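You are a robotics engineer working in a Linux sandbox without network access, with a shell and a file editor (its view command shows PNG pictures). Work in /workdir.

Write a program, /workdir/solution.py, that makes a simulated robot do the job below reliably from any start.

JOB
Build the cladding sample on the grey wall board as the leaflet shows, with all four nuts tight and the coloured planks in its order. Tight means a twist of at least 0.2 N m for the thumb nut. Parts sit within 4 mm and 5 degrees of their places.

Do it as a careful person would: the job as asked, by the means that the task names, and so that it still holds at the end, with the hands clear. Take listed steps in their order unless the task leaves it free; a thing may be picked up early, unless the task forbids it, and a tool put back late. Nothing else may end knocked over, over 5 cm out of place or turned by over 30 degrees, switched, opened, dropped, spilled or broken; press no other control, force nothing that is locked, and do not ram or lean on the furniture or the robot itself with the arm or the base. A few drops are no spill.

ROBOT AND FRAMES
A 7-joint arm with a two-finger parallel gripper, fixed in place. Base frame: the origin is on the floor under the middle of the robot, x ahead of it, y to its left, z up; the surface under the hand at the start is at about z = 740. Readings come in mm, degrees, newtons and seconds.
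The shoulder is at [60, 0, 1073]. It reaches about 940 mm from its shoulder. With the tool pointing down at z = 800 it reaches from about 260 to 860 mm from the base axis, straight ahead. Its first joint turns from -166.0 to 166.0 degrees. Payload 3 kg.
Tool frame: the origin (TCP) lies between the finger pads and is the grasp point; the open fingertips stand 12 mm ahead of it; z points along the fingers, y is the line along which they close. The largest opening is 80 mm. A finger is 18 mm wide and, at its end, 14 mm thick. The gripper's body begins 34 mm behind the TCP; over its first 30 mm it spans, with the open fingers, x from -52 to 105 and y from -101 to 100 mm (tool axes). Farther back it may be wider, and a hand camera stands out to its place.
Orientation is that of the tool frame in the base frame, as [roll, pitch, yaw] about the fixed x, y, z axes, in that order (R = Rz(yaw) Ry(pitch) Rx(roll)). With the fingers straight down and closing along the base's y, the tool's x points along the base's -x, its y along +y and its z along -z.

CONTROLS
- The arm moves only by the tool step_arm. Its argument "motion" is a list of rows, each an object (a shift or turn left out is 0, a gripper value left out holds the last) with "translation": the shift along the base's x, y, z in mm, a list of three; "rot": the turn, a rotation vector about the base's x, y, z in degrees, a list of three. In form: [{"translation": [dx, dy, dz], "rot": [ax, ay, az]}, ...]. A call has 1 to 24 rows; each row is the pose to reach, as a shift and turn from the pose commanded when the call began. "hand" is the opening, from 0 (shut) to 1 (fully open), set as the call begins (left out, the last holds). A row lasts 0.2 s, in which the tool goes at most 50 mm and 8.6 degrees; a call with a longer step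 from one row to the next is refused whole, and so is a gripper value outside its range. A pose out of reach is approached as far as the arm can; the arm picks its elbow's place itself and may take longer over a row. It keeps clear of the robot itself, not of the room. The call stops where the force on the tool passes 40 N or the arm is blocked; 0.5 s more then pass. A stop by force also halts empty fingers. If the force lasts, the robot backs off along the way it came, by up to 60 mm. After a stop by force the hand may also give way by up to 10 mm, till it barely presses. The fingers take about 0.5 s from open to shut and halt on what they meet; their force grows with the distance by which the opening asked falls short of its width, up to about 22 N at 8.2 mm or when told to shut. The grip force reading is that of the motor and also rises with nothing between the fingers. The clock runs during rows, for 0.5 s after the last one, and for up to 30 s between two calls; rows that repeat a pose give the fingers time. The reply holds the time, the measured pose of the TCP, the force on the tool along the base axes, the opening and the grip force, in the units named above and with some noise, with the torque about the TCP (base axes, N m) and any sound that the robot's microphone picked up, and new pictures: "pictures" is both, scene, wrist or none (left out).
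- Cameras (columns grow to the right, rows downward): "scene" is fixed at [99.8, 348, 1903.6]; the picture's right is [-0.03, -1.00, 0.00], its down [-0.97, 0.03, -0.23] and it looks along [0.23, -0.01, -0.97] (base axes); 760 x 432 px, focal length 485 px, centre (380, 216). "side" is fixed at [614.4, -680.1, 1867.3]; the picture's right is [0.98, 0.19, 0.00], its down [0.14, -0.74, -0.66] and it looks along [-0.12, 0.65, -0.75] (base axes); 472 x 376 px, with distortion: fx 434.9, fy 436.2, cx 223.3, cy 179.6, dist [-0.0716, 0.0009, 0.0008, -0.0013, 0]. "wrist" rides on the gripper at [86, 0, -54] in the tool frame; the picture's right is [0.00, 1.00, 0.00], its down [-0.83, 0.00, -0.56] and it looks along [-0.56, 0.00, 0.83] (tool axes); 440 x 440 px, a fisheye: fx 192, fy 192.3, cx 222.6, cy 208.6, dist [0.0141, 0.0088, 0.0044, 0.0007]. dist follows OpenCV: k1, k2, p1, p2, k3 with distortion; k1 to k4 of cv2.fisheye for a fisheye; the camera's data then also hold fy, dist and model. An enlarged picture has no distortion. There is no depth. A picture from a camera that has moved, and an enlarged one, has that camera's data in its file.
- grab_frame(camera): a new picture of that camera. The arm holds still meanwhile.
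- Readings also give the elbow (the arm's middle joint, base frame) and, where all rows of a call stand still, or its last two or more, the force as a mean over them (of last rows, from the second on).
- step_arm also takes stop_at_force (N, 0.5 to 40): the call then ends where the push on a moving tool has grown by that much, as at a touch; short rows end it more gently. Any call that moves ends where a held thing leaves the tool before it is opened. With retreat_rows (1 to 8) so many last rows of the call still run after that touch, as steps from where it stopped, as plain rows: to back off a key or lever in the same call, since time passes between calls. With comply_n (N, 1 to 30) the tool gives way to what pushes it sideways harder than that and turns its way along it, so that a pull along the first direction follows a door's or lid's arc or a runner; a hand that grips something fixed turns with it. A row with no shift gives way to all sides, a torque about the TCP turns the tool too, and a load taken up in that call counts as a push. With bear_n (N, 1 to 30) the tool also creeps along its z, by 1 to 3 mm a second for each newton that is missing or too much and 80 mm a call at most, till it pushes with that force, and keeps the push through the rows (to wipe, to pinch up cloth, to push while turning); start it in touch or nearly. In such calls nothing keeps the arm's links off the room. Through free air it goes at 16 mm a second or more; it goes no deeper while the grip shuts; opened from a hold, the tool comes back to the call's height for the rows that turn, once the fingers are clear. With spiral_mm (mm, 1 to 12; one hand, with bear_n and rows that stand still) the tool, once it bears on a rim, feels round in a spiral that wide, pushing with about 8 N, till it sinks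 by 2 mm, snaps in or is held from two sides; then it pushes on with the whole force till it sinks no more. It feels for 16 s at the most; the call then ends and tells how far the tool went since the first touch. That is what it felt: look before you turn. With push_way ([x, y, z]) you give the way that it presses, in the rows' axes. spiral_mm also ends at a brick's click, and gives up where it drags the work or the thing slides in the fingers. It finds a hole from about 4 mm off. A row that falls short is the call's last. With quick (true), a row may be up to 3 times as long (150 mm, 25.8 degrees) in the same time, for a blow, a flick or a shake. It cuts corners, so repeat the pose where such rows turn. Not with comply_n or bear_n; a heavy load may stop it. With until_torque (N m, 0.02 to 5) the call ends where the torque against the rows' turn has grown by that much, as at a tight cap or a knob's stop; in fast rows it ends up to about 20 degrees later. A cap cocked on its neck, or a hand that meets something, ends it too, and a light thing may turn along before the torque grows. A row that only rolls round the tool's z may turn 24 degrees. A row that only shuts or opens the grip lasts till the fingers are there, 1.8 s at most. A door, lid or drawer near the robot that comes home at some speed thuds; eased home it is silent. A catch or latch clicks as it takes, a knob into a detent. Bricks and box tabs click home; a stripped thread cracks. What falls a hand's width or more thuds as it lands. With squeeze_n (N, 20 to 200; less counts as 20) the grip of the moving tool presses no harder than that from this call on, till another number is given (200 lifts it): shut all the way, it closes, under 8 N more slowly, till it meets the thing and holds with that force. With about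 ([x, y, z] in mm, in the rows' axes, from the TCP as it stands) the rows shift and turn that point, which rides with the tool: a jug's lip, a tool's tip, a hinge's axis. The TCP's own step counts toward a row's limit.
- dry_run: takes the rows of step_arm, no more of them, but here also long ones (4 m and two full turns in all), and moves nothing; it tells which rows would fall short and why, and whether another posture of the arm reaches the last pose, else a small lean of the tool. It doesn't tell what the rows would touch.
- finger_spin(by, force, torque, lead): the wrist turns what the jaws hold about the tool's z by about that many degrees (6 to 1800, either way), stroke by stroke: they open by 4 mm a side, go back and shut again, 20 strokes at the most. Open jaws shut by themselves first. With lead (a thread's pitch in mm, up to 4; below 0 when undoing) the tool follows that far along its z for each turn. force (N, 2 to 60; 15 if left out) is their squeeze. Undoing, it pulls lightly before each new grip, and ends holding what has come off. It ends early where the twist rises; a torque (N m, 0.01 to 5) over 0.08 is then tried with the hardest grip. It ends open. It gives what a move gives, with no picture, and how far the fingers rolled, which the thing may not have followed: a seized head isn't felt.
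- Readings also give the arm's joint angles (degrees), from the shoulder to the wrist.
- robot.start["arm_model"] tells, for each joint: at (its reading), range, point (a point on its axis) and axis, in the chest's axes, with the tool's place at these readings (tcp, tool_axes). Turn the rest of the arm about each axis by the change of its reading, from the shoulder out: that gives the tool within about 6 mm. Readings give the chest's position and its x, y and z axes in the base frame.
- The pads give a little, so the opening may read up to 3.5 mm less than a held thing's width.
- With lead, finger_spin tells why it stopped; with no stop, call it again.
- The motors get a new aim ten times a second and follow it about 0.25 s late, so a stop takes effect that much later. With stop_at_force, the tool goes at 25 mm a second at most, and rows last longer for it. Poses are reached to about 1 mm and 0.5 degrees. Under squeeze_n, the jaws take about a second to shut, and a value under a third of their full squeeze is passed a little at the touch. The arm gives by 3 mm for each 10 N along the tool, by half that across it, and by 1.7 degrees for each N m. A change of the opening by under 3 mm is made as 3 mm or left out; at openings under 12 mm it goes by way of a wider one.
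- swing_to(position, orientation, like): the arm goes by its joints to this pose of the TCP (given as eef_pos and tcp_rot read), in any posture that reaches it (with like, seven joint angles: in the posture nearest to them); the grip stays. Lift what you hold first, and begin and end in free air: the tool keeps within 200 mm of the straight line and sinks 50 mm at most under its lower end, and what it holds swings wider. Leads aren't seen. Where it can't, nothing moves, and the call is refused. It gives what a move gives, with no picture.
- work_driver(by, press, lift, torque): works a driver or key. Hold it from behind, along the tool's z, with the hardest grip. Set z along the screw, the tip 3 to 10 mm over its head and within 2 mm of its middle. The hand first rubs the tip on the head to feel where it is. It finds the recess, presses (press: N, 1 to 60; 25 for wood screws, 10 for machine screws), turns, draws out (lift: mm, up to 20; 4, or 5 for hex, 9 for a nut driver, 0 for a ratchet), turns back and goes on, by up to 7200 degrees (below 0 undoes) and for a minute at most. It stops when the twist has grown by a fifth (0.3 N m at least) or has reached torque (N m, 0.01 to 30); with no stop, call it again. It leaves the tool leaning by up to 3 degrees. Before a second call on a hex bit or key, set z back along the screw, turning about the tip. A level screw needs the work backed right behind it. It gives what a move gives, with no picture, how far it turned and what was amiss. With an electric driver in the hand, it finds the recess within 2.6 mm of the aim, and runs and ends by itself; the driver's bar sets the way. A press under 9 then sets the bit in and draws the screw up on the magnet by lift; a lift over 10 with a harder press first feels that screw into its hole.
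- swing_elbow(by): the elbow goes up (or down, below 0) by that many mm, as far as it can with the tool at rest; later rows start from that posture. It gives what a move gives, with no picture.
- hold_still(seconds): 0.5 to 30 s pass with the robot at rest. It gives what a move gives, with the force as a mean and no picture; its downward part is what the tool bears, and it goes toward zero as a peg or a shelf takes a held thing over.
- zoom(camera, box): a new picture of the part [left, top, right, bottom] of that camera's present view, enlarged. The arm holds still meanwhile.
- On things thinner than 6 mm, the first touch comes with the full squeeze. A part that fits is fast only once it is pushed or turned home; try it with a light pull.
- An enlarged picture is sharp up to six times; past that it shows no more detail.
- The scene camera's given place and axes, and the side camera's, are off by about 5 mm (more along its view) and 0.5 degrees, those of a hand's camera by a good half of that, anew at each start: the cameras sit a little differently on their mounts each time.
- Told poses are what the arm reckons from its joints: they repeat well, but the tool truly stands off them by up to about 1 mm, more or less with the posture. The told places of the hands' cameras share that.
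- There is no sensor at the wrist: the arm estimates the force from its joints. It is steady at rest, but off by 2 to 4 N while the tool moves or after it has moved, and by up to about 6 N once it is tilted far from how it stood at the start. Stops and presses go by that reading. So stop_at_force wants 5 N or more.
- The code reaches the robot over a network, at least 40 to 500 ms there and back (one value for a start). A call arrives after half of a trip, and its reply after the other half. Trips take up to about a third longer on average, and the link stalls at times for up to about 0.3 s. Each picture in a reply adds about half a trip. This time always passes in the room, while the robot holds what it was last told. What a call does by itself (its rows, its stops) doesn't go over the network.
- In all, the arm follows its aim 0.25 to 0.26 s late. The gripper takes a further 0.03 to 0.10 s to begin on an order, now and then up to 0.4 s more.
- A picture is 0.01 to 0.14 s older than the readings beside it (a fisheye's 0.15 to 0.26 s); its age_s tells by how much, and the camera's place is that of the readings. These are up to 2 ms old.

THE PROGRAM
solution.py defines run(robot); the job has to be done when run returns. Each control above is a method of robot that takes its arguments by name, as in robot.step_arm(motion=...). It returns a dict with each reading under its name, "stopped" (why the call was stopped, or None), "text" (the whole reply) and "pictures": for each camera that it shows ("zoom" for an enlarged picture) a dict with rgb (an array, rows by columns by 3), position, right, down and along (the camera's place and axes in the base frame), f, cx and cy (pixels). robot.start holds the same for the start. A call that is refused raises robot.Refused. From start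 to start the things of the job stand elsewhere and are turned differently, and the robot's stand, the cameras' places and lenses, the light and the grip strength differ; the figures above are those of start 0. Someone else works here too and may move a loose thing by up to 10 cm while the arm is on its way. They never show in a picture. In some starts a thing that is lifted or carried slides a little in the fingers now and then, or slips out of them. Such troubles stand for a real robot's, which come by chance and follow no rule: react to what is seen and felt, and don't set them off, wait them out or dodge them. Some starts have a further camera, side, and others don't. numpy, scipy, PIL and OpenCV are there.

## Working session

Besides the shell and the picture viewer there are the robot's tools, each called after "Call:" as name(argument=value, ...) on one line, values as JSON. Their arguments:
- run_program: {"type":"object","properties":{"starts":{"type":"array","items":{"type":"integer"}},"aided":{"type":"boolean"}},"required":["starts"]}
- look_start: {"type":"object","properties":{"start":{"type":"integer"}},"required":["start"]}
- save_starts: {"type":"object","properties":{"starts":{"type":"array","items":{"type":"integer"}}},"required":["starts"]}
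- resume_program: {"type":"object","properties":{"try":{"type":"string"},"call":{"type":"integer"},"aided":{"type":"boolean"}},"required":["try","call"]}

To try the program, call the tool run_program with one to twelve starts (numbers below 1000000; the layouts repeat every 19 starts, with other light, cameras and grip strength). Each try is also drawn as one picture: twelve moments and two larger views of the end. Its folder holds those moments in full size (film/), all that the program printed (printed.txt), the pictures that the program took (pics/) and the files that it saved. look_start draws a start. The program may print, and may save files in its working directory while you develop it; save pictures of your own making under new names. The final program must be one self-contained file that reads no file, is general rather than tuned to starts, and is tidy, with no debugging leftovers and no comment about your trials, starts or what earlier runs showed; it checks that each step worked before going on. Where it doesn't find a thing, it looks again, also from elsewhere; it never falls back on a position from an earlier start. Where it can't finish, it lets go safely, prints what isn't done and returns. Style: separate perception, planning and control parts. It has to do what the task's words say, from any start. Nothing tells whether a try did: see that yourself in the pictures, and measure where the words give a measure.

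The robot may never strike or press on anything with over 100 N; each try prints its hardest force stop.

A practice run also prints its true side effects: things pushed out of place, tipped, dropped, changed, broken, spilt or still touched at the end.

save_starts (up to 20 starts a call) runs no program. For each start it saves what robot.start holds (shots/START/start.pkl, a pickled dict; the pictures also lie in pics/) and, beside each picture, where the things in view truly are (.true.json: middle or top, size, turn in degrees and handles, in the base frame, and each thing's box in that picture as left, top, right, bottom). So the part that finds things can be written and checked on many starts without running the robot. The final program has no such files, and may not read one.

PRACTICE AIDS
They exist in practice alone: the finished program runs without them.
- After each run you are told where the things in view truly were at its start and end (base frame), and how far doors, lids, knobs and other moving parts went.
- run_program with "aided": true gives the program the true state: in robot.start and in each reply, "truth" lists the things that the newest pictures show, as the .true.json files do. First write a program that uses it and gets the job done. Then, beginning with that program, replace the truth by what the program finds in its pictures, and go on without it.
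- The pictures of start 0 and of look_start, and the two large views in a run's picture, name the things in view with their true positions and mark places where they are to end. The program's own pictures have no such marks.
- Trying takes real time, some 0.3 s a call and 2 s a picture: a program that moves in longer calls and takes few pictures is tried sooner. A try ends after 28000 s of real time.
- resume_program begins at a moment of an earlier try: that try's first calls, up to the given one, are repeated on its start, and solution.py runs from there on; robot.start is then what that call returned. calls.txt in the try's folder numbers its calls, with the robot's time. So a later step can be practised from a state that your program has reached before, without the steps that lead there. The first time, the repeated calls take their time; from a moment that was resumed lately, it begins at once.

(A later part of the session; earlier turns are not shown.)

```bash
cd /workdir && cat src/60_handling.py src/70_job.py
```

```text
# ======================================================================================
# Control: taking parts, seating them, and screwing nuts down
# ======================================================================================

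HOVER = 70.0
TOUCH, GENTLE_TOUCH = 10.0, 7.0


class Handler:
    """Carries out planned moves, checking each stage of them."""

    def __init__(self, scout):
        self.scout, self.arm, self.bench = scout, scout.arm, scout.bench

    def hover_over(self, grip):
        hand = Hand(grip.width + 2 * grip.play)
        self.scout.go(clear_above(grip.tool, hand, self.bench.obstacles(), HOVER), hand.opening)

    def rise(self, least=HOVER):
        """Goes straight up until there is room all round."""
        arm = self.arm
        least = min(least, HIGHEST - arm.aim[2, 3])
        target = clear_above(arm.aim, arm.hand, self.bench.obstacles(), least)
        if arm.feel(raised(arm.aim, min(least, 12.0)), 2 * TOUCH) or arm.travel([target], 20.0):
            raise Setback('the hand is caught')

    def take(self, move):
        arm, grip, part = self.arm, move.grip, move.part
        self._come_down(grip.tool, 25.0)
        if arm.feel(grip.tool, TOUCH) and distance(arm.pose, grip.tool) > 2.5:
            raise Setback(f'the fingers struck something on their way to the {part.kind.name}')
        arm.set_opening(grip.width - part.kind.give)
        expected = grip.width - (part.kind.give if part.kind is SLABS else 0.0)
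        if not -4.5 < arm.width - expected < 3.0 or arm.squeeze < LEAST_SQUEEZE:
            arm.set_opening(grip.width + 2 * grip.play)
            raise Setback(f'the fingers did not close on the {part.kind.name}')
        self.bench.loose.remove(part)
        arm.held = Part(part.kind, inverse(grip.tool) @ part.pose)
        self.rise(25.0)

    def drag(self, drag):
        arm, tool = self.arm, drag.grip.tool
        self._come_down(tool, 15.0)
        if not arm.feel(raised(tool, -8.0), GENTLE_TOUCH, 2.0) or distance(arm.pose, tool) > 5.0:
            raise Setback(f'the fingers did not find the top of the {drag.part.kind.name}')
        start = arm.pose
        arm.follow([arm.aim] * 4 + between(arm.aim, shift(*drag.slide) @ arm.aim, 8.0),
                   bear_n=9.0, push_way=[0.0, 0.0, -1.0])
        drag.part.pose = shift(*(arm.pose - start)[:2, 3]) @ drag.part.pose
        self.rise()
        self.scout.inspect(drag.part)

    def set_down(self, target):
        """Puts the held part on the table."""
        arm, kind = self.arm, self.arm.held.kind
        self._carry_over(target, 25.0)
        fit = locate_in_hand(arm.look(transform(arm.pose @ arm.held.pose, kind.shape.corners)), arm.held, arm.width)
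        if fit.support > LEAST_SUPPORT:
            arm.held.pose = fit.pose
        upright = target @ inverse(arm.held.pose)
        if strain([upright])[0] < 1.0 and arm.hand.gap([upright], self.bench.obstacles()) > 1.0:
            arm.travel([raised(upright, 20.0)], 10.0)
        lowest = transform(arm.aim @ arm.held.pose, kind.shape.corners)[:, 2].min()
        arm.feel(raised(arm.aim, TABLE_Z - lowest - 2.0), GENTLE_TOUCH, 3.0)
        part = Part(kind, target)
        self.let_go()
        self.bench.loose.append(part)
        self.rise()
        self.scout.inspect(part)

    def put_aside(self):
        """Sets the held part down on the nearest free spot."""
        arm = self.arm
        self.rise(25.0)
        part = Part(arm.held.kind, arm.aim @ arm.held.pose)
        move = spots_for(self.bench, part, [Grip(arm.aim, arm.width, 4.5, 0.0)], self.bench.obstacles())
        if move is None:
            raise Unfinished(f'there is no room to set the {part.kind.name} down')
        self.set_down(move.target)

    def let_go(self):
        arm = self.arm
        width = 52.0 if arm.held.kind is SLABS else arm.width + 1.0
        play = room_for(arm.pose, width, self.bench.obstacles(), 4.5)[0]
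        arm.set_opening(width + 2 * play)

    def seat(self, seat):
        """Lowers the held part onto its seat, which is given in the board's frame."""
        arm, kind = self.arm, self.arm.held.kind
        for searching in (False, False, True, False, True, True):
            self._carry_over(self.bench.board @ seat, kind.entry + 20.0)
            goal = self._sight(seat)
            self._come_down(goal, kind.entry + 4.0)
            arm.feel(raised(goal, -2.0), GENTLE_TOUCH, 2.0)
            if searching and arm.pose[2, 3] > goal[2, 3] + 2.5:
                arm.search_hole()
            if arm.pose[2, 3] < goal[2, 3] + 2.5:
                return
            arm.travel([raised(goal, kind.entry + 8.0)], 8.0)
        raise Setback(f'the {kind.name} does not go onto its seat')

    def leave_seated(self, seat):
        """Lets go of the part on its seat, and checks from above that it lies there."""
        part = Part(self.arm.held.kind, seat)
        self.let_go()
        self.bench.fitted.append(part)
        self.rise()
        fit, = self.scout.measure_on_board([part], (3.0, 3.0, 1.0, part.kind is not RAILS, 1.0, 3.0))
        if fit.support > LEAST_SUPPORT and part.kind.shape.stray(fit.pose, seat) < 3.8:
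            part.pose = flat(*fit.pose[:2, 3], seat[2, 3], bearing(fit.pose[:3, 0]))
            return part
        self.bench.fitted.remove(part)
        raise Mislaid(f'the {part.kind.name} does not lie on its seat', Part(part.kind, self.bench.board @ seat))

    def square_up(self, bracket, seat):
        """A bracket has some play on its seat, and more at its pin than the rail allows for.
        Pinches the pin to its place until it is there."""
        arm, bench = self.arm, self.bench
        for _ in range(5):
            fit, = self.scout.measure_on_board([bracket], (1.0, 1.0, 0.0, 0.0, 0.0, 2.0))
            bracket.pose = fit.pose
            if abs(transform(inverse(seat) @ bracket.pose, BRACKET_PIN)[0]) < 0.45:
                return
            tool = pin_pinch(bench.board @ seat, arm.aim)
            arm.set_opening(16.0)
            self._come_down(tool, 12.0)
            arm.feel(tool, GENTLE_TOUCH, 3.0)
            arm.settle(tool)
            arm.set_opening(0.0)
            arm.set_opening(16.0)
            self.rise(55.0)

    def _carry_over(self, target, height):
        arm = self.arm
        tool = target @ inverse(arm.held.pose)
        self.scout.go(clear_above(tool, arm.hand, self.bench.obstacles(), height))

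    def _sight(self, seat):
        """The tool's pose that puts the held part on the seat, from one view of them both."""
        arm, held = self.arm, self.arm.held
        view = self.scout.look_at_seat(held.kind, seat)
        fit = locate_in_hand(view, held, arm.width)
        if fit.support < LEAST_SUPPORT:
            raise Setback(f'the {held.kind.name} cannot be made out between the fingers')
        held.pose = fit.pose
        board = self.scout.sight_board(view, [(view.tool @ held.pose, held.kind.shape.hull)])
        if board is None:
            raise Setback('the board is not where it was')
        goal = board @ seat @ inverse(held.pose)
        if strain([goal])[0] > 1.0 or Hand(arm.width).gap(way_down(goal), self.bench.obstacles()) < 0.0:
            raise Setback(f'the {held.kind.name} has slid too far between the fingers')
        return goal

    def _come_down(self, tool, height):
        """Comes to so high over the tool pose from straight above, and trims the aim there."""
        arm = self.arm
        above = raised(tool, arm.aim[2, 3] - tool[2, 3])
        poses = between(arm.aim, above, 5.0) + between(above, raised(tool, height), 5.0)
        if arm.follow(poses, stop_at_force=TOUCH) and arm.feel(poses[-1], TOUCH):
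            raise Setback('the hand struck something on its way down')
        arm.trim()


class NutDriver:
    """Screws a nut down its stud with the fingers, stroke by stroke."""

    GRIP_HEIGHT = 22.0
    TIGHT = 0.26

    def __init__(self, scout, stud):
        self.scout, self.arm, self.bench = scout, scout.arm, scout.bench
        self.nut = Part(NUTS, stud.copy())
        self.axis = (self.bench.board @ stud)[:3, 3]
        lowest = transform(self.bench.board, (*stud[:2, 3], NUT_SEAT_Z + self.GRIP_HEIGHT))
        yaws = plan_strokes(lowest, self.bench.obstacles())
        if yaws is None or yaws[0] - yaws[1] < 40.0:
            raise Setback('there is no room to turn the nut')
        self.first, self.last = yaws

    def starting_seat(self):
        """The nut's pose on top of the stud with the hand at the start of a stroke."""
        held = tool_pose(self.axis, self.first) @ self.arm.held.pose
        return inverse(self.bench.board) @ flat(*self.axis, bearing(held[:3, 0]))

    def start(self):
        """Turns the held nut onto the thread while bearing on it."""
        arm = self.arm
        before, middle = arm.pose, (arm.aim @ arm.held.pose)[:3, 3]
        turns = np.linspace(0.0, self.last - self.first, int((self.first - self.last) / TURN_PER_ROW) + 2)
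        arm.follow([flat(*middle, angle) @ shift(*-middle) @ arm.aim for angle in turns], bear_n=6.0)
        self.axis = (arm.pose @ arm.held.pose)[:3, 3]
        arm.set_opening(NUT_OPENING)

    def run_down(self):
        """Spins the nut until it is nearly on the bracket."""
        per_stroke = STUD_PITCH * (self.first - self.last) / 360.0
        stalls = 0
        while stalls < 3:
            before = self.nut.pose[2, 3]
            left = self._measure() - NUT_SEAT_Z
            if left < 0.6 + per_stroke:
                return
            stalls += self.nut.pose[2, 3] > before - 0.3
            for _ in range(min(6, int((left - 0.6) / per_stroke))):
                self._swing(self.first, NUT_OPENING)
                self.axis[2] -= per_stroke
                self._swing(self.last, 0.0)
            self.arm.set_opening(NUT_OPENING)
        raise Setback('the nut does not run down its stud')

    def tighten(self):
        """Turns slowly until the nut has twice stood firm against a twist beyond the one asked."""
        arm, firm = self.arm, 0
        for _ in range(int(1500.0 / (self.first - self.last)) + 4):
            self._swing(self.first, NUT_OPENING)
            arm.set_opening(0.0)
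            stopped = arm.move(tool_pose(self._grip_point(), self.last), until_torque=self.TIGHT + 0.06 * firm)
            arm.set_opening(NUT_OPENING)
            firm += bool(stopped)
            if firm == 2:
                return
        if not firm:
            raise Setback('the nut does not get tight')

    def _grip_point(self):
        return self.axis + self.GRIP_HEIGHT * UP

    def _swing(self, yaw, opening):
        """Gives the fingers time to open or shut, then turns the hand quickly to the yaw."""
        arm = self.arm
        now = wrap(tool_yaw(arm.aim), (self.first + self.last) / 2)
        yaws = np.linspace(now, yaw, int(abs(yaw - now) / 20.0) + 2)[1:]
        poses = [arm.aim] * 2 + [tool_pose(self._grip_point(), angle) for angle in yaws]
        if arm.follow(poses + poses[-1:], opening, quick=True):
            raise Setback('the hand was stopped while turning the nut')

    def _measure(self):
        """The nut's height over the board."""
        fit, = self.scout.measure_on_board([self.nut], (0.3, 0.3, 4.0, 0.0, 0.0, 0.0))
        if fit.support < LEAST_SUPPORT:
            raise Setback('the nut is not on its stud')
        self.nut.pose[2, 3] = fit.pose[2, 3]
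        self.axis[2] = (self.bench.board @ self.nut.pose)[2, 3]
        return fit.pose[2, 3]


# ======================================================================================
# The job
# ======================================================================================

TRIES_PER_PART = 14


class Job:
    """Takes the leaflet's steps in their order."""

    def __init__(self, robot):
        self.arm = Arm(robot)
        self.scout = Scout(self.arm)
        self.order = self.handler = self.bench = None

    def do(self):
        self.order = self.scout.open_up()
        self.bench, self.handler = self.scout.bench, Handler(self.scout)
        self.build()

    def build(self):
        for kind in [PADS, BRACKETS, NUTS, SLABS, RAILS, *self.order]:
            while self.bench.unfitted(kind):
                self._fit_one(kind)
        self.scout.go_near(tool_pose((*self.bench.hub[:2], 1030.0), bearing(self.bench.hub - SHOULDER)))

    def _fit_one(self, kind):
        wanted = self.bench.unfitted(kind)
        for _ in range(TRIES_PER_PART):
            try:
                self._advance(kind)
            except Setback as setback:
                self._recover(setback)
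            if self.bench.unfitted(kind) < wanted:
                return
        raise Unfinished(f'a {kind.name} could not be fitted')

    def _plan(self, kind):
        if not self.bench.of_kind(kind):
            self.scout.search(kinds=[kind])
        if not self.bench.of_kind(kind):
            raise Unfinished(f'a {kind.name} cannot be found')
        move = plan_move(self.bench, kind, open_seats(self.bench, kind, self.order), self.arm.aim)
        if move is None:
            raise Unfinished(f'a {kind.name} lies where the hand cannot get at it')
        return move

    def _approach(self, kind):
        """The next move, planned from a close look at its part, with the hand over that part."""
        move, seen = self._plan(kind), []
        for _ in range(6):
            self.handler.hover_over(move.grip)
            part = self.scout.inspect(move.part)
            former, move = move, self._plan(kind)
            if move.part is part:
                if distance(move.grip.tool, former.grip.tool) < 20.0 and angle_between(move.grip.tool, former.grip.tool) < 10.0 or part.kind in seen:
                    self.handler.hover_over(move.grip)
                    return move
                seen.append(part.kind)
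        raise Setback(f'no {kind.name} was found where it was expected')

    def _advance(self, kind):
        handler, move = self.handler, self._approach(kind)
        if isinstance(move, Drag):
            handler.drag(move)
            return
        handler.take(move)
        if move.seat is None:
            handler.set_down(move.target)
        elif kind is NUTS:
            self._screw_on(move.seat)
        else:
            seat = inverse(self.bench.board) @ move.target
            handler.seat(seat)
            part = handler.leave_seated(seat)
            if kind is BRACKETS:
                handler.square_up(part, seat)

    def _screw_on(self, stud):
        driver = NutDriver(self.scout, stud)
        self.handler.seat(driver.starting_seat())
        driver.start()
        driver.run_down()
        driver.tighten()
        nut = Part(NUTS, moved_to(stud, (*stud[:2, 3], NUT_SEAT_Z)))
        self.bench.fitted.append(nut)
        self.handler.rise()
        bracket = min((part for part in self.bench.fitted if part.kind is BRACKETS),
                      key=lambda part: distance(part.pose, stud))
        fit, _ = self.scout.measure_on_board([bracket, nut], (1.0, 1.0, 0.5, 0.0, 0.0, 2.0))
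        if fit.support > LEAST_SUPPORT:
            bracket.pose = flat(*fit.pose[:2, 3], bracket.pose[2, 3], bearing(fit.pose[:3, 0]))

    def _recover(self, setback):
        """Frees the hand, and takes a fresh look at the bench."""
        for _ in range(4):
            try:
                if self.arm.held:
                    self.handler.put_aside()
                self.handler.rise()
                self.bench.take_in(self.arm.look())
                if isinstance(setback, Mislaid):
                    for whole, close in self.scout.look_round(np.r_[setback.part.middle[:2], TABLE_Z + 10.0]):
                        self.bench.take_in(whole)
                    if setback.part.kind in self.bench.missing():
                        raise Unfinished(str(setback))
                if 'board' in str(setback):
                    self.scout.relocate_board()
                return
            except Setback as other:
                setback = other
        raise Unfinished(str(setback))


def run(robot):
    Job(robot).do()
```

```bash
cd /workdir && cat src/26_strays.py src/28_bench.py src/30_paths.py
```

```text
# ======================================================================================
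# Perception: finding a fallen part, however it lies
# ======================================================================================

ANY_WAY = (10.0,) * 6
CORE_RADIUS = 48.0


def seen_from_above(shape, up, most, radius=np.inf):
    """Some edge points, about the shape's middle, and their tangents, as they show from above."""
    points, tangents = shape.outline(shape.middle + 250.0 * up)
    near = np.flatnonzero(np.abs(points - shape.middle).max(1) < radius)
    chosen = near[np.linspace(0, len(near) - 1, most).astype(int)]
    return points[chosen] - shape.middle, tangents[chosen]


@functools.cache
def core_templates(kind):
    """The middle stretch of a part's edges, turned every way, as (turn, points, tangents)."""
    templates = []
    for up in sphere(200):
        if bearing(up) % 360.0 < 360.0 / kind.turns + 5.0:
            points, tangents = seen_from_above(kind.shape, up, 60, CORE_RADIUS)
            turns = (turn('z', yaw) @ turn_between(up, UP) for yaw in range(0, 360, 12))
            templates += [(way, transform(way, points), transform(way, tangents)) for way in turns]
    return templates


def unexplained_edges(view, known, scale):
    """The view's edge response, without the edges of the known things."""
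    explained = np.zeros((EDGE_BINS, *view.rgb.shape[:2]), np.uint8)
    for pose, shape in known:
        points, tangents = visible_edges(view.without_screens(), shape, pose)
        pixels, normals = view.normals(transform(pose, points), tangents @ pose[:3, :3].T)
        columns, rows = np.round(pixels).astype(int).T
        explained[(edge_bins(normals) + [[-1], [0], [1]]) % EDGE_BINS, rows, columns] = 1
    width = 2 * round(3.0 * scale) + 3
    disc = cv2.getStructuringElement(cv2.MORPH_ELLIPSE, (width, width))
    return view.response(max(1, round(scale))) * [1 - cv2.dilate(one, disc) for one in explained]


class EdgeCloud:
    """For each direction and each cell of a space, how well several close views agree that an
    edge runs there which has the paint and which no known thing accounts for."""

    CELL = 2.0
    DIRECTIONS = sphere(56)[:28]

    def __init__(self, overheads, views, paint, low, size, known):
        self.low, counts = low, np.ceil(size / self.CELL).astype(int)
        points = low + self.CELL * np.indices(counts).reshape(3, -1).T
        painted = (overhead.view.at(cv2.dilate(overhead.paints[paint], np.ones((5, 5))), points)
                   for overhead in overheads)
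        points = points[sum(painted) > 0.55 * len(overheads)]
        edges = {view: unexplained_edges(view, known, view.scale(low + size * (0.5, 0.5, 0.2)))
                 for view in views}
        points = points[sum(view.at(edges[view].max(0), points) for view in views) > 0.35 * len(views)]
        cells, each = tuple(self._cells(points).T), np.arange(len(points))
        responses = {view: view.at(edges[view], points) for view in views}
        self.values = np.zeros((len(self.DIRECTIONS), *counts), np.uint8)
        for values, along in zip(self.values, self.DIRECTIONS):
            agreed = sum(responses[view][edge_bins(view.normals(points, along)[1]), each] for view in views)
            values[cells] = 255.0 * (agreed / len(views)) ** 2
        spread = ndimage.maximum_filter(self.values, (1, 2, 2, 2))
        self.smooth = ndimage.uniform_filter(spread, (1, 2, 2, 2), origin=(0, -1, -1, -1))

    def _cells(self, points):
        return np.round((points - self.low) / self.CELL).astype(int)

    def _bins(self, tangents):
        return np.abs(tangents @ self.DIRECTIONS.T).argmax(-1)

    def scan(self, kind):
        """For each way that the part may be turned its best rough pose; the best ones first."""
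        cell = 2 * self.CELL
        border = int(1.8 * min(kind.shape.radius, CORE_RADIUS) / cell) + 2
        coarse = ndimage.maximum_filter(self.values, (1, 4, 4, 4))[:, ::2, ::2, ::2]
        density = ndimage.gaussian_filter(coarse.max(0) ** 2.0, border / 4.0, mode='constant')
        places = np.column_stack(np.unravel_index(np.argsort(-density, None)[:5000], density.shape))
        coarse = np.pad(coarse, [(0, 0)] + 3 * [(border, border)])
        starts, found = (places + border) @ coarse.strides[1:], []
        for way, points, tangents in core_templates(kind):
            offsets = np.column_stack([self._bins(tangents), np.round(points / cell).astype(int)])
            sums = coarse.take((offsets @ coarse.strides)[:, None] + starts).sum(0, dtype=np.uint16)
            found.append((int(sums.max()), moved_to(way, self.low + cell * places[sums.argmax()])))
        return [pose @ shift(*-kind.shape.middle) for _, pose in sorted(found, key=lambda f: -f[0])]

    def _scores(self, poses, points, tangents):
        turned = poses[:, :3, :3].transpose(0, 2, 1)
        cells = self._cells(points @ turned + poses[:, None, :3, 3])
        inside = ((cells >= 0) & (cells < self.values.shape[1:])).all(2)
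        cells[~inside] = 0
        return (self.smooth[(self._bins(tangents @ turned), *cells.transpose(2, 0, 1))] * inside).mean(1)

    def climb(self, shape, pose):
        """Betters a rough pose, by one shift or turn at a time. Gives the score and the pose."""
        points, tangents = seen_from_above(shape, pose[2, :3], 160)
        pose = pose @ shift(*shape.middle)
        spans = max(6.0, 1.5 * (shape.radius - CORE_RADIUS)), 6.0, 6.0, 14.0, 12.0, 12.0
        for scale, axis in itertools.product((1.0, 1.0, 0.5, 0.3), (5, 4, 1, 2, 3, 0)):
            values = scale * spans[axis] * np.linspace(-1, 1, 1 + 2 * int(max(12.0, spans[axis] / 1.5)))
            poses = np.array([pose @ nudge(value * np.eye(6)[axis]) for value in values])
            scores = self._scores(poses, points, tangents) - 0.02 * np.abs(values)
            pose = poses[scores.argmax()]
        return scores.max(), pose @ shift(*-shape.middle)


def distinct(shape, poses, apart):
    """The poses that do not fill nearly the same space as an earlier one."""
    taken = []
    for pose in poses:
        corners = transform(pose, shape.corners)
        if all(np.linalg.norm(corners[:, None] - other, axis=2).min(1).max() > apart for other in taken):
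            taken.append(corners)
            yield pose


def plainest(kind, pose):
    """Of the poses in which the part looks the same the plainest; quite upright, and on the
    table, if it nearly is."""
    middle = kind.shape.middle
    if kind.two_faced and pose[2, 2] < 0.0:
        pose = pose @ about(middle, turn('y', 180.0))
    lean = np.degrees(np.arccos(np.clip(pose[2, 2], -1.0, 1.0)))
    if np.radians(lean) * kind.shape.radius < 2.5 and lean < 4.0:
        pose = flat(*transform(pose, middle), bearing(pose[:3, 0])) @ shift(*-middle)
        return moved_to(pose, (*pose[:2, 3], TABLE_Z)) if pose[2, 3] < TABLE_Z + 2.5 else pose
    if kind is NUTS:
        return flat(*pose[:3, 3], bearing(pose[:3, 2])) @ turn('y', lean)
    return pose


def find_fallen(pairs, table, kind, centre, span, known):
    """The part that best fits pairs of whole and close views from several sides, in any pose
    within span of the centre. The known things are given as (pose, shape)."""
    shape, views = kind.shape, [close for _, close in pairs]
    solids = [(pose, other.hull) for pose, other in known]
    low, size = np.r_[centre[:2] - span, TABLE_Z + 1.0], np.array([2 * span, 2 * span, 150.0])
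    cloud = EdgeCloud([Overhead(whole) for whole, _ in pairs], views, kind.paint, low, size, known)
    rough = itertools.islice(distinct(shape, cloud.scan(kind), 6.0), 40)
    climbed = sorted((cloud.climb(shape, pose) for pose in rough), key=lambda option: -option[0])
    poses = list(itertools.islice(distinct(shape, [pose for _, pose in climbed], 2.5), 6))
    poses += [pose @ turn('z', 180.0) for pose in poses[:2] if kind is PADS]
    poses += [part.pose for whole, _ in pairs[::2]
              for part in find_parts(Overhead(whole, solids), table, [kind])]
    fits = [fit_pose(views, shape, pose, ANY_WAY, screens=solids, slack=3.0) for pose in poses]
    walls = Boxes([(pose, other.blocks if len(other.blocks) else other.hull) for pose, other in known])
    parts = []
    for fit in fits:
        sunk = max(-Boxes([(fit.pose, shape.hull)]).gap(walls),
                   TABLE_Z - transform(fit.pose, shape.corners)[:, 2].min())
        match = fit.support - 0.03 * max(0.0, sunk - 3.0)
        parts.append(Part(kind, plainest(kind, fit.pose), match, views[0].scale(centre)))
    global DEBUG
    DEBUG = cloud, climbed, parts
    return max(parts, key=lambda part: part.match)


def unexplained_paint(view, table, kind, solids):
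    """The places on the table where a whole wrist picture shows this kind's paint, although no
    known thing is there."""
    overhead = Overhead(view, [(pose, blocks + (-5, 5, -5, 5, 0, 3)) for pose, blocks in solids])
    shown = ndimage.uniform_filter(overhead.layer(kind.paint, 12.0), 6) > 0.6
    labels, count = ndimage.label(shown & table.holds(overhead.points, 10.0) & overhead.is_near(overhead.points))
    return [overhead.points[labels == label].mean(0) for label in range(1, count + 1)]


# ======================================================================================
# Perception: what is known about the bench
# ======================================================================================


@dataclass
class Bench:
    """The table and what is on it. The poses of fitted parts are in the board's frame. Mislaid
    parts lie somewhere near their poses; vanished ones were last seen at theirs."""

    table: Table
    board: np.ndarray = None
    leaflet: np.ndarray = None
    loose: list = field(default_factory=list)
    fitted: list = field(default_factory=list)
    mislaid: list = field(default_factory=list)
    vanished: list = field(default_factory=list)

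    @property
    def hub(self):
        """A point over the table with room all round, where the arm is at ease."""
        return SHOULDER + 450.0 * direction(bearing(self.table.pose[:3, 3] - SHOULDER))

    def footprints(self):
        foot = self.leaflet @ inverse(LEAFLET_LEAN) @ shift(y=50.0)
        return [Table(self.board, BOARD.blocks[0, [1, 3]]), Table(foot, np.array([210.0, 50.0]))]

    def assembly(self):
        return Group([(np.eye(4), BOARD)] + [(part.pose, part.kind.shape) for part in self.fitted])

    def fitted_solids(self):
        return [(self.board @ part.pose, part.kind.shape.hull) for part in self.fitted]

    def things(self):
        """All that is known to be on the table, as (pose, shape)."""
        return ([(self.board, BOARD), (self.leaflet, LEAFLET)]
                + [(self.board @ part.pose, part.kind.shape) for part in self.fitted]
                + [(part.pose, part.kind.shape) for part in self.loose])

    def fallen(self):
        return sorted((part for part in self.loose if not part.stands), key=lambda part: -part.middle[2])

    def screens(self):
        """What hides the table from view."""
        fixed = [(self.board, BOARD.blocks), (self.leaflet, LEAFLET.hull)]
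        return [solid for solid in fixed if solid[0] is not None] + self.fitted_solids()

    def obstacles(self, without=()):
        """All that is in the hand's way. The tops of table and board count as a little lower
        than they are, for the fingers must come close to them."""
        x, y = self.table.half
        walls = {(-1, 0): (-x - 200, -x + 8, -y - 900, y), (1, 0): (x - 8, x + 200, -y - 900, y),
                 (0, 1): (-x - 900, x + 900, y - 8, y + 200)}
        room = [(-x, x, -y, y, -200, -3)] + [(*walls[side], -200, 1200) for side in self.table.walls]
        placed = [(self.table.pose, np.array(room, float))]
        if self.board is not None:
            placed.append((self.board, np.vstack([BOARD.hull[0] - (0, 0, 0, 0, 0, 3), BOARD.hull[1:]])))
        if self.leaflet is not None:
            placed.append((self.leaflet, LEAFLET.hull + (-6, 6, 0, 6, 0, 3)))
        return Boxes(placed + self.fitted_solids()
                     + [part.solid for part in self.loose if part not in without])

    def of_kind(self, kind):
        return [part for part in self.loose if part.kind is kind]

    def unfitted(self, kind):
        return kind.count - sum(part.kind is kind for part in self.fitted)

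    def missing(self):
        return [kind for kind in KIT if len(self.of_kind(kind)) < self.unfitted(kind)]

    def forget(self, part):
        self.loose.remove(part)
        self.vanished.append(part)

    def take_in(self, view):
        """Brings the parts that stand on the table up to date with a whole wrist picture."""
        fallen = self.fallen()
        overhead = Overhead(view, self.screens() + [part.solid for part in fallen])
        for part in [part for part in self.loose if part.stands and _shows_gone(overhead, part)]:
            self.forget(part)
        seen = find_parts(overhead, self.table, [kind for kind in KIT if self.unfitted(kind)])
        for part in seen:
            rivals = [other for other in self.loose if other.stands and part.overlaps(other)]
            if all(_outranks(overhead, part, rival) for rival in rivals):
                self.loose = [other for other in self.loose if other not in rivals] + [part]
        for kind in KIT:
            ranked = sorted(self.of_kind(kind), key=lambda part: (part.stands, -part.match - 0.2 * (part in seen)))
            self.loose = [part for part in self.loose if part not in ranked[self.unfitted(kind):]]


def _body_points(part):
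    stencil = upright_stencil(part.kind)
    return transform(part.pose @ inverse(stencil.rest), stencil.inside)


def _shows_gone(overhead, part):
    return overhead.is_near(part.middle) and overhead.share('table', _body_points(part)) > 0.45


def _outranks(overhead, part, rival):
    """Whether a new sighting is to replace an older one at the same place."""
    if overhead.share('table', _body_points(rival)) > overhead.share('table', _body_points(part)) + 0.08:
        return True
    return part.match * part.detail ** 0.5 > 0.85 * rival.match * rival.detail ** 0.5


# ======================================================================================
# Planning: reach, clearance and routes
# ======================================================================================

SHOULDER = np.array([60.0, 0.0, 1073.0])
UPPER_ARM, FOREARM, FOREARM_KINK, WRIST_OFFSET, HAND_LENGTH = 326.6, 392.8, 12.1, 88.0, 207.0
TWIST_MIDDLE = 45.0
TURN_PER_ROW = 8.0
HIGHEST = 1080.0
ROOMY = 12.0


def _dot(first, second):
    return (first * second).sum(1, keepdims=True)


def _across(vectors, axes):
    return unit(vectors - _dot(vectors, axes) * axes)


def strain(poses):
    """For each tool pose, how near it takes the arm, with its elbow up, to a limit: 0 is easy,
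    and above 1 is out of bounds. A nearly straight wrist cannot lean the tool sideways."""
    poses = np.reshape(poses, (-1, 4, 4))
    fingers, camera = poses[:, :3, 2], poses[:, :3, 0]
    flange = poses[:, :3, 3] - HAND_LENGTH * fingers - SHOULDER
    wrist = flange
    for _ in range(4):
        span = np.linalg.norm(wrist, axis=1, keepdims=True)
        ahead, above = unit(wrist), _across(UP[None], unit(wrist))
        cosine = (span ** 2 + FOREARM ** 2 - UPPER_ARM ** 2) / (2 * span * FOREARM)
        forearm_dip = np.degrees(np.arccos(np.clip(cosine, -1, 1))) + FOREARM_KINK
        tool_dip = np.degrees(np.arctan2(-_dot(fingers, above), _dot(fingers, ahead)))
        dip = np.radians(np.minimum(forearm_dip, tool_dip - 20.0))
        inward = -_across(np.cos(dip) * ahead - np.sin(dip) * above, fingers)
        wrist = flange + WRIST_OFFSET * inward
    bend = tool_dip - forearm_dip
    lean = np.degrees(np.arcsin(np.abs(_dot(fingers, np.cross(ahead, above)))))
    twist = np.degrees(np.arctan2(_dot(np.cross(camera, inward), fingers), _dot(inward, camera)))
    radius = np.linalg.norm(poses[:, :2, 3] - SHOULDER[:2], axis=1, keepdims=True)
    wound = np.maximum(np.abs(wrap(twist - TWIST_MIDDLE)), np.abs(twist_of(poses) - TWIST_MIDDLE)[:, None])
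    return np.max([0.0 * span, (span - 675.0) / 39.0, (300.0 - radius) / 55.0, -bend / 20.0,
                   (lean - 3.0) / (1.3 * np.maximum(bend, 0.0) + 5.0), (wound - 115.0) / 38.0], axis=0)[:, 0]


def twist_of(pose):
    """How far the hand is turned from looking straight away from the robot."""
    return wrap(tool_yaw(pose) - bearing(pose[..., :3, 3] - SHOULDER), TWIST_MIDDLE)


def between(start, end, step):
    """Poses on a straight line, turning the way round that the wrist's range allows."""
    yaws = [bearing(pose[:3, 3] - SHOULDER) + twist_of(pose) for pose in (start, end)]
    leans = [turn('z', -yaw) @ pose for yaw, pose in zip(yaws, (start, end))]
    lean = rotation_between(*leans)
    angle = np.hypot(yaws[1] - yaws[0], np.linalg.norm(lean))
    count = int(max(1, np.ceil(distance(start, end) / step), np.ceil(angle / TURN_PER_ROW)))
    poses = []
    for part in np.arange(1, count + 1) / count:
        yaw = yaws[0] + part * (yaws[1] - yaws[0])
        axes = turn('z', yaw) @ nudge([0, 0, 0, *(part * lean)]) @ leans[0]
        poses.append(moved_to(axes, start[:3, 3] + part * (end[:3, 3] - start[:3, 3])))
    return poses


def nearest_on_path(path, pose):
    """The pose on the path that comes nearest to the given one."""
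    options = []
    for start, end in zip(path, path[1:]):
        leg = np.r_[end[:3, 3] - start[:3, 3], rotation_between(start, end)]
        gone = np.r_[pose[:3, 3] - start[:3, 3], rotation_between(start, pose)]
        part = np.clip(gone @ leg / max(leg @ leg, 1e-9), 0.0, 1.0)
        axes = nudge([0, 0, 0, *(part * leg[3:])]) @ start
        options.append((np.linalg.norm(gone - part * leg),
                        moved_to(axes, start[:3, 3] + part * leg[:3])))
    return min(options, key=lambda option: option[0])[1]


def raised(pose, height):
    return shift(z=height) @ pose


@dataclass
class Hand:
    """The hand at some opening, with the part that it holds (posed in the tool frame)."""

    opening: float
    held: Part = None

    @cached_property
    def blocks(self):
        return np.vstack([HAND_BODY, finger_blocks(self.opening)])

    def boxes(self, poses):
        placed = [(pose, self.blocks) for pose in poses]
        if self.held:
            placed += [(pose @ self.held.pose, self.held.kind.shape.hull) for pose in poses]
        return Boxes(placed)

    def gap(self, poses, obstacles):
        return self.boxes(poses).gap(obstacles, ROOMY)


def clear_above(pose, hand, obstacles, least):
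    """The lowest pose, at least so far above the given one, that has room all round."""
    poses = [raised(pose, least + more) for more in range(0, 61, 10)]
    return max(poses, key=lambda option: min(hand.gap([option], obstacles), ROOMY - 2.0))


def _drawn_toward(pose, hub, most):
    offset = (hub - pose[:3, 3]) * (1, 1, 0)
    return shift(*unit(offset) * min(most, np.linalg.norm(offset))) @ pose


def _eased(pose, height, hub, pull):
    """The pose at this height, drawn toward the hub, and upright if drawn at all."""
    position = _drawn_toward(raised(pose, height - pose[2, 3]), hub, pull)[:3, 3]
    return tool_pose(position, tool_yaw(pose)) if pull else moved_to(pose, position)


def plan_route(start, goal, hand, obstacles, hub):
    """The corners of a low way between two tool poses that keeps clear, or None."""
    needed = min(hand.gap([start, goal], obstacles), ROOMY) - 1.0
    allowed = max(1.0, strain([start, goal]).max() + 0.05)
    pulls = itertools.product((0, 130, 260, 600), repeat=2)
    detours = sorted(itertools.product((0, 15, 30, 50, 80, 120, 170, 230), pulls),
                     key=lambda detour: detour[0] + 0.15 * sum(detour[1]))
    routes = [[start, goal]]
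    for rise, (out, back) in detours:
        height = min(max(start[2, 3], goal[2, 3]) + rise, HIGHEST + 10.0)
        stops = (start, 0), (start, out), (goal, back), (goal, 0)
        routes.append([start] + [_eased(pose, height, hub, pull) for pose, pull in stops] + [goal])
    for corners in routes:
        poses = [pose for a, b in zip(corners, corners[1:]) for pose in between(a, b, 22.0)]
        if strain(poses).max() <= allowed and hand.gap(poses, obstacles) >= needed:
            return [b for a, b in zip(corners, corners[1:])
                    if distance(a, b) + angle_between(a, b) > 0.01] or [goal]
    return None


def vantage(pose, hand, obstacles, hub):
    """The pose itself, or the nearest toward the hub that the hand can take at ease."""
    poses = [_drawn_toward(pose, hub, pull) for pull in range(0, 700, 20)]
    return next((option for option, load in zip(poses, strain(poses))
                 if load < 0.7 and hand.gap([option], obstacles) >= ROOMY), poses[-1])
```

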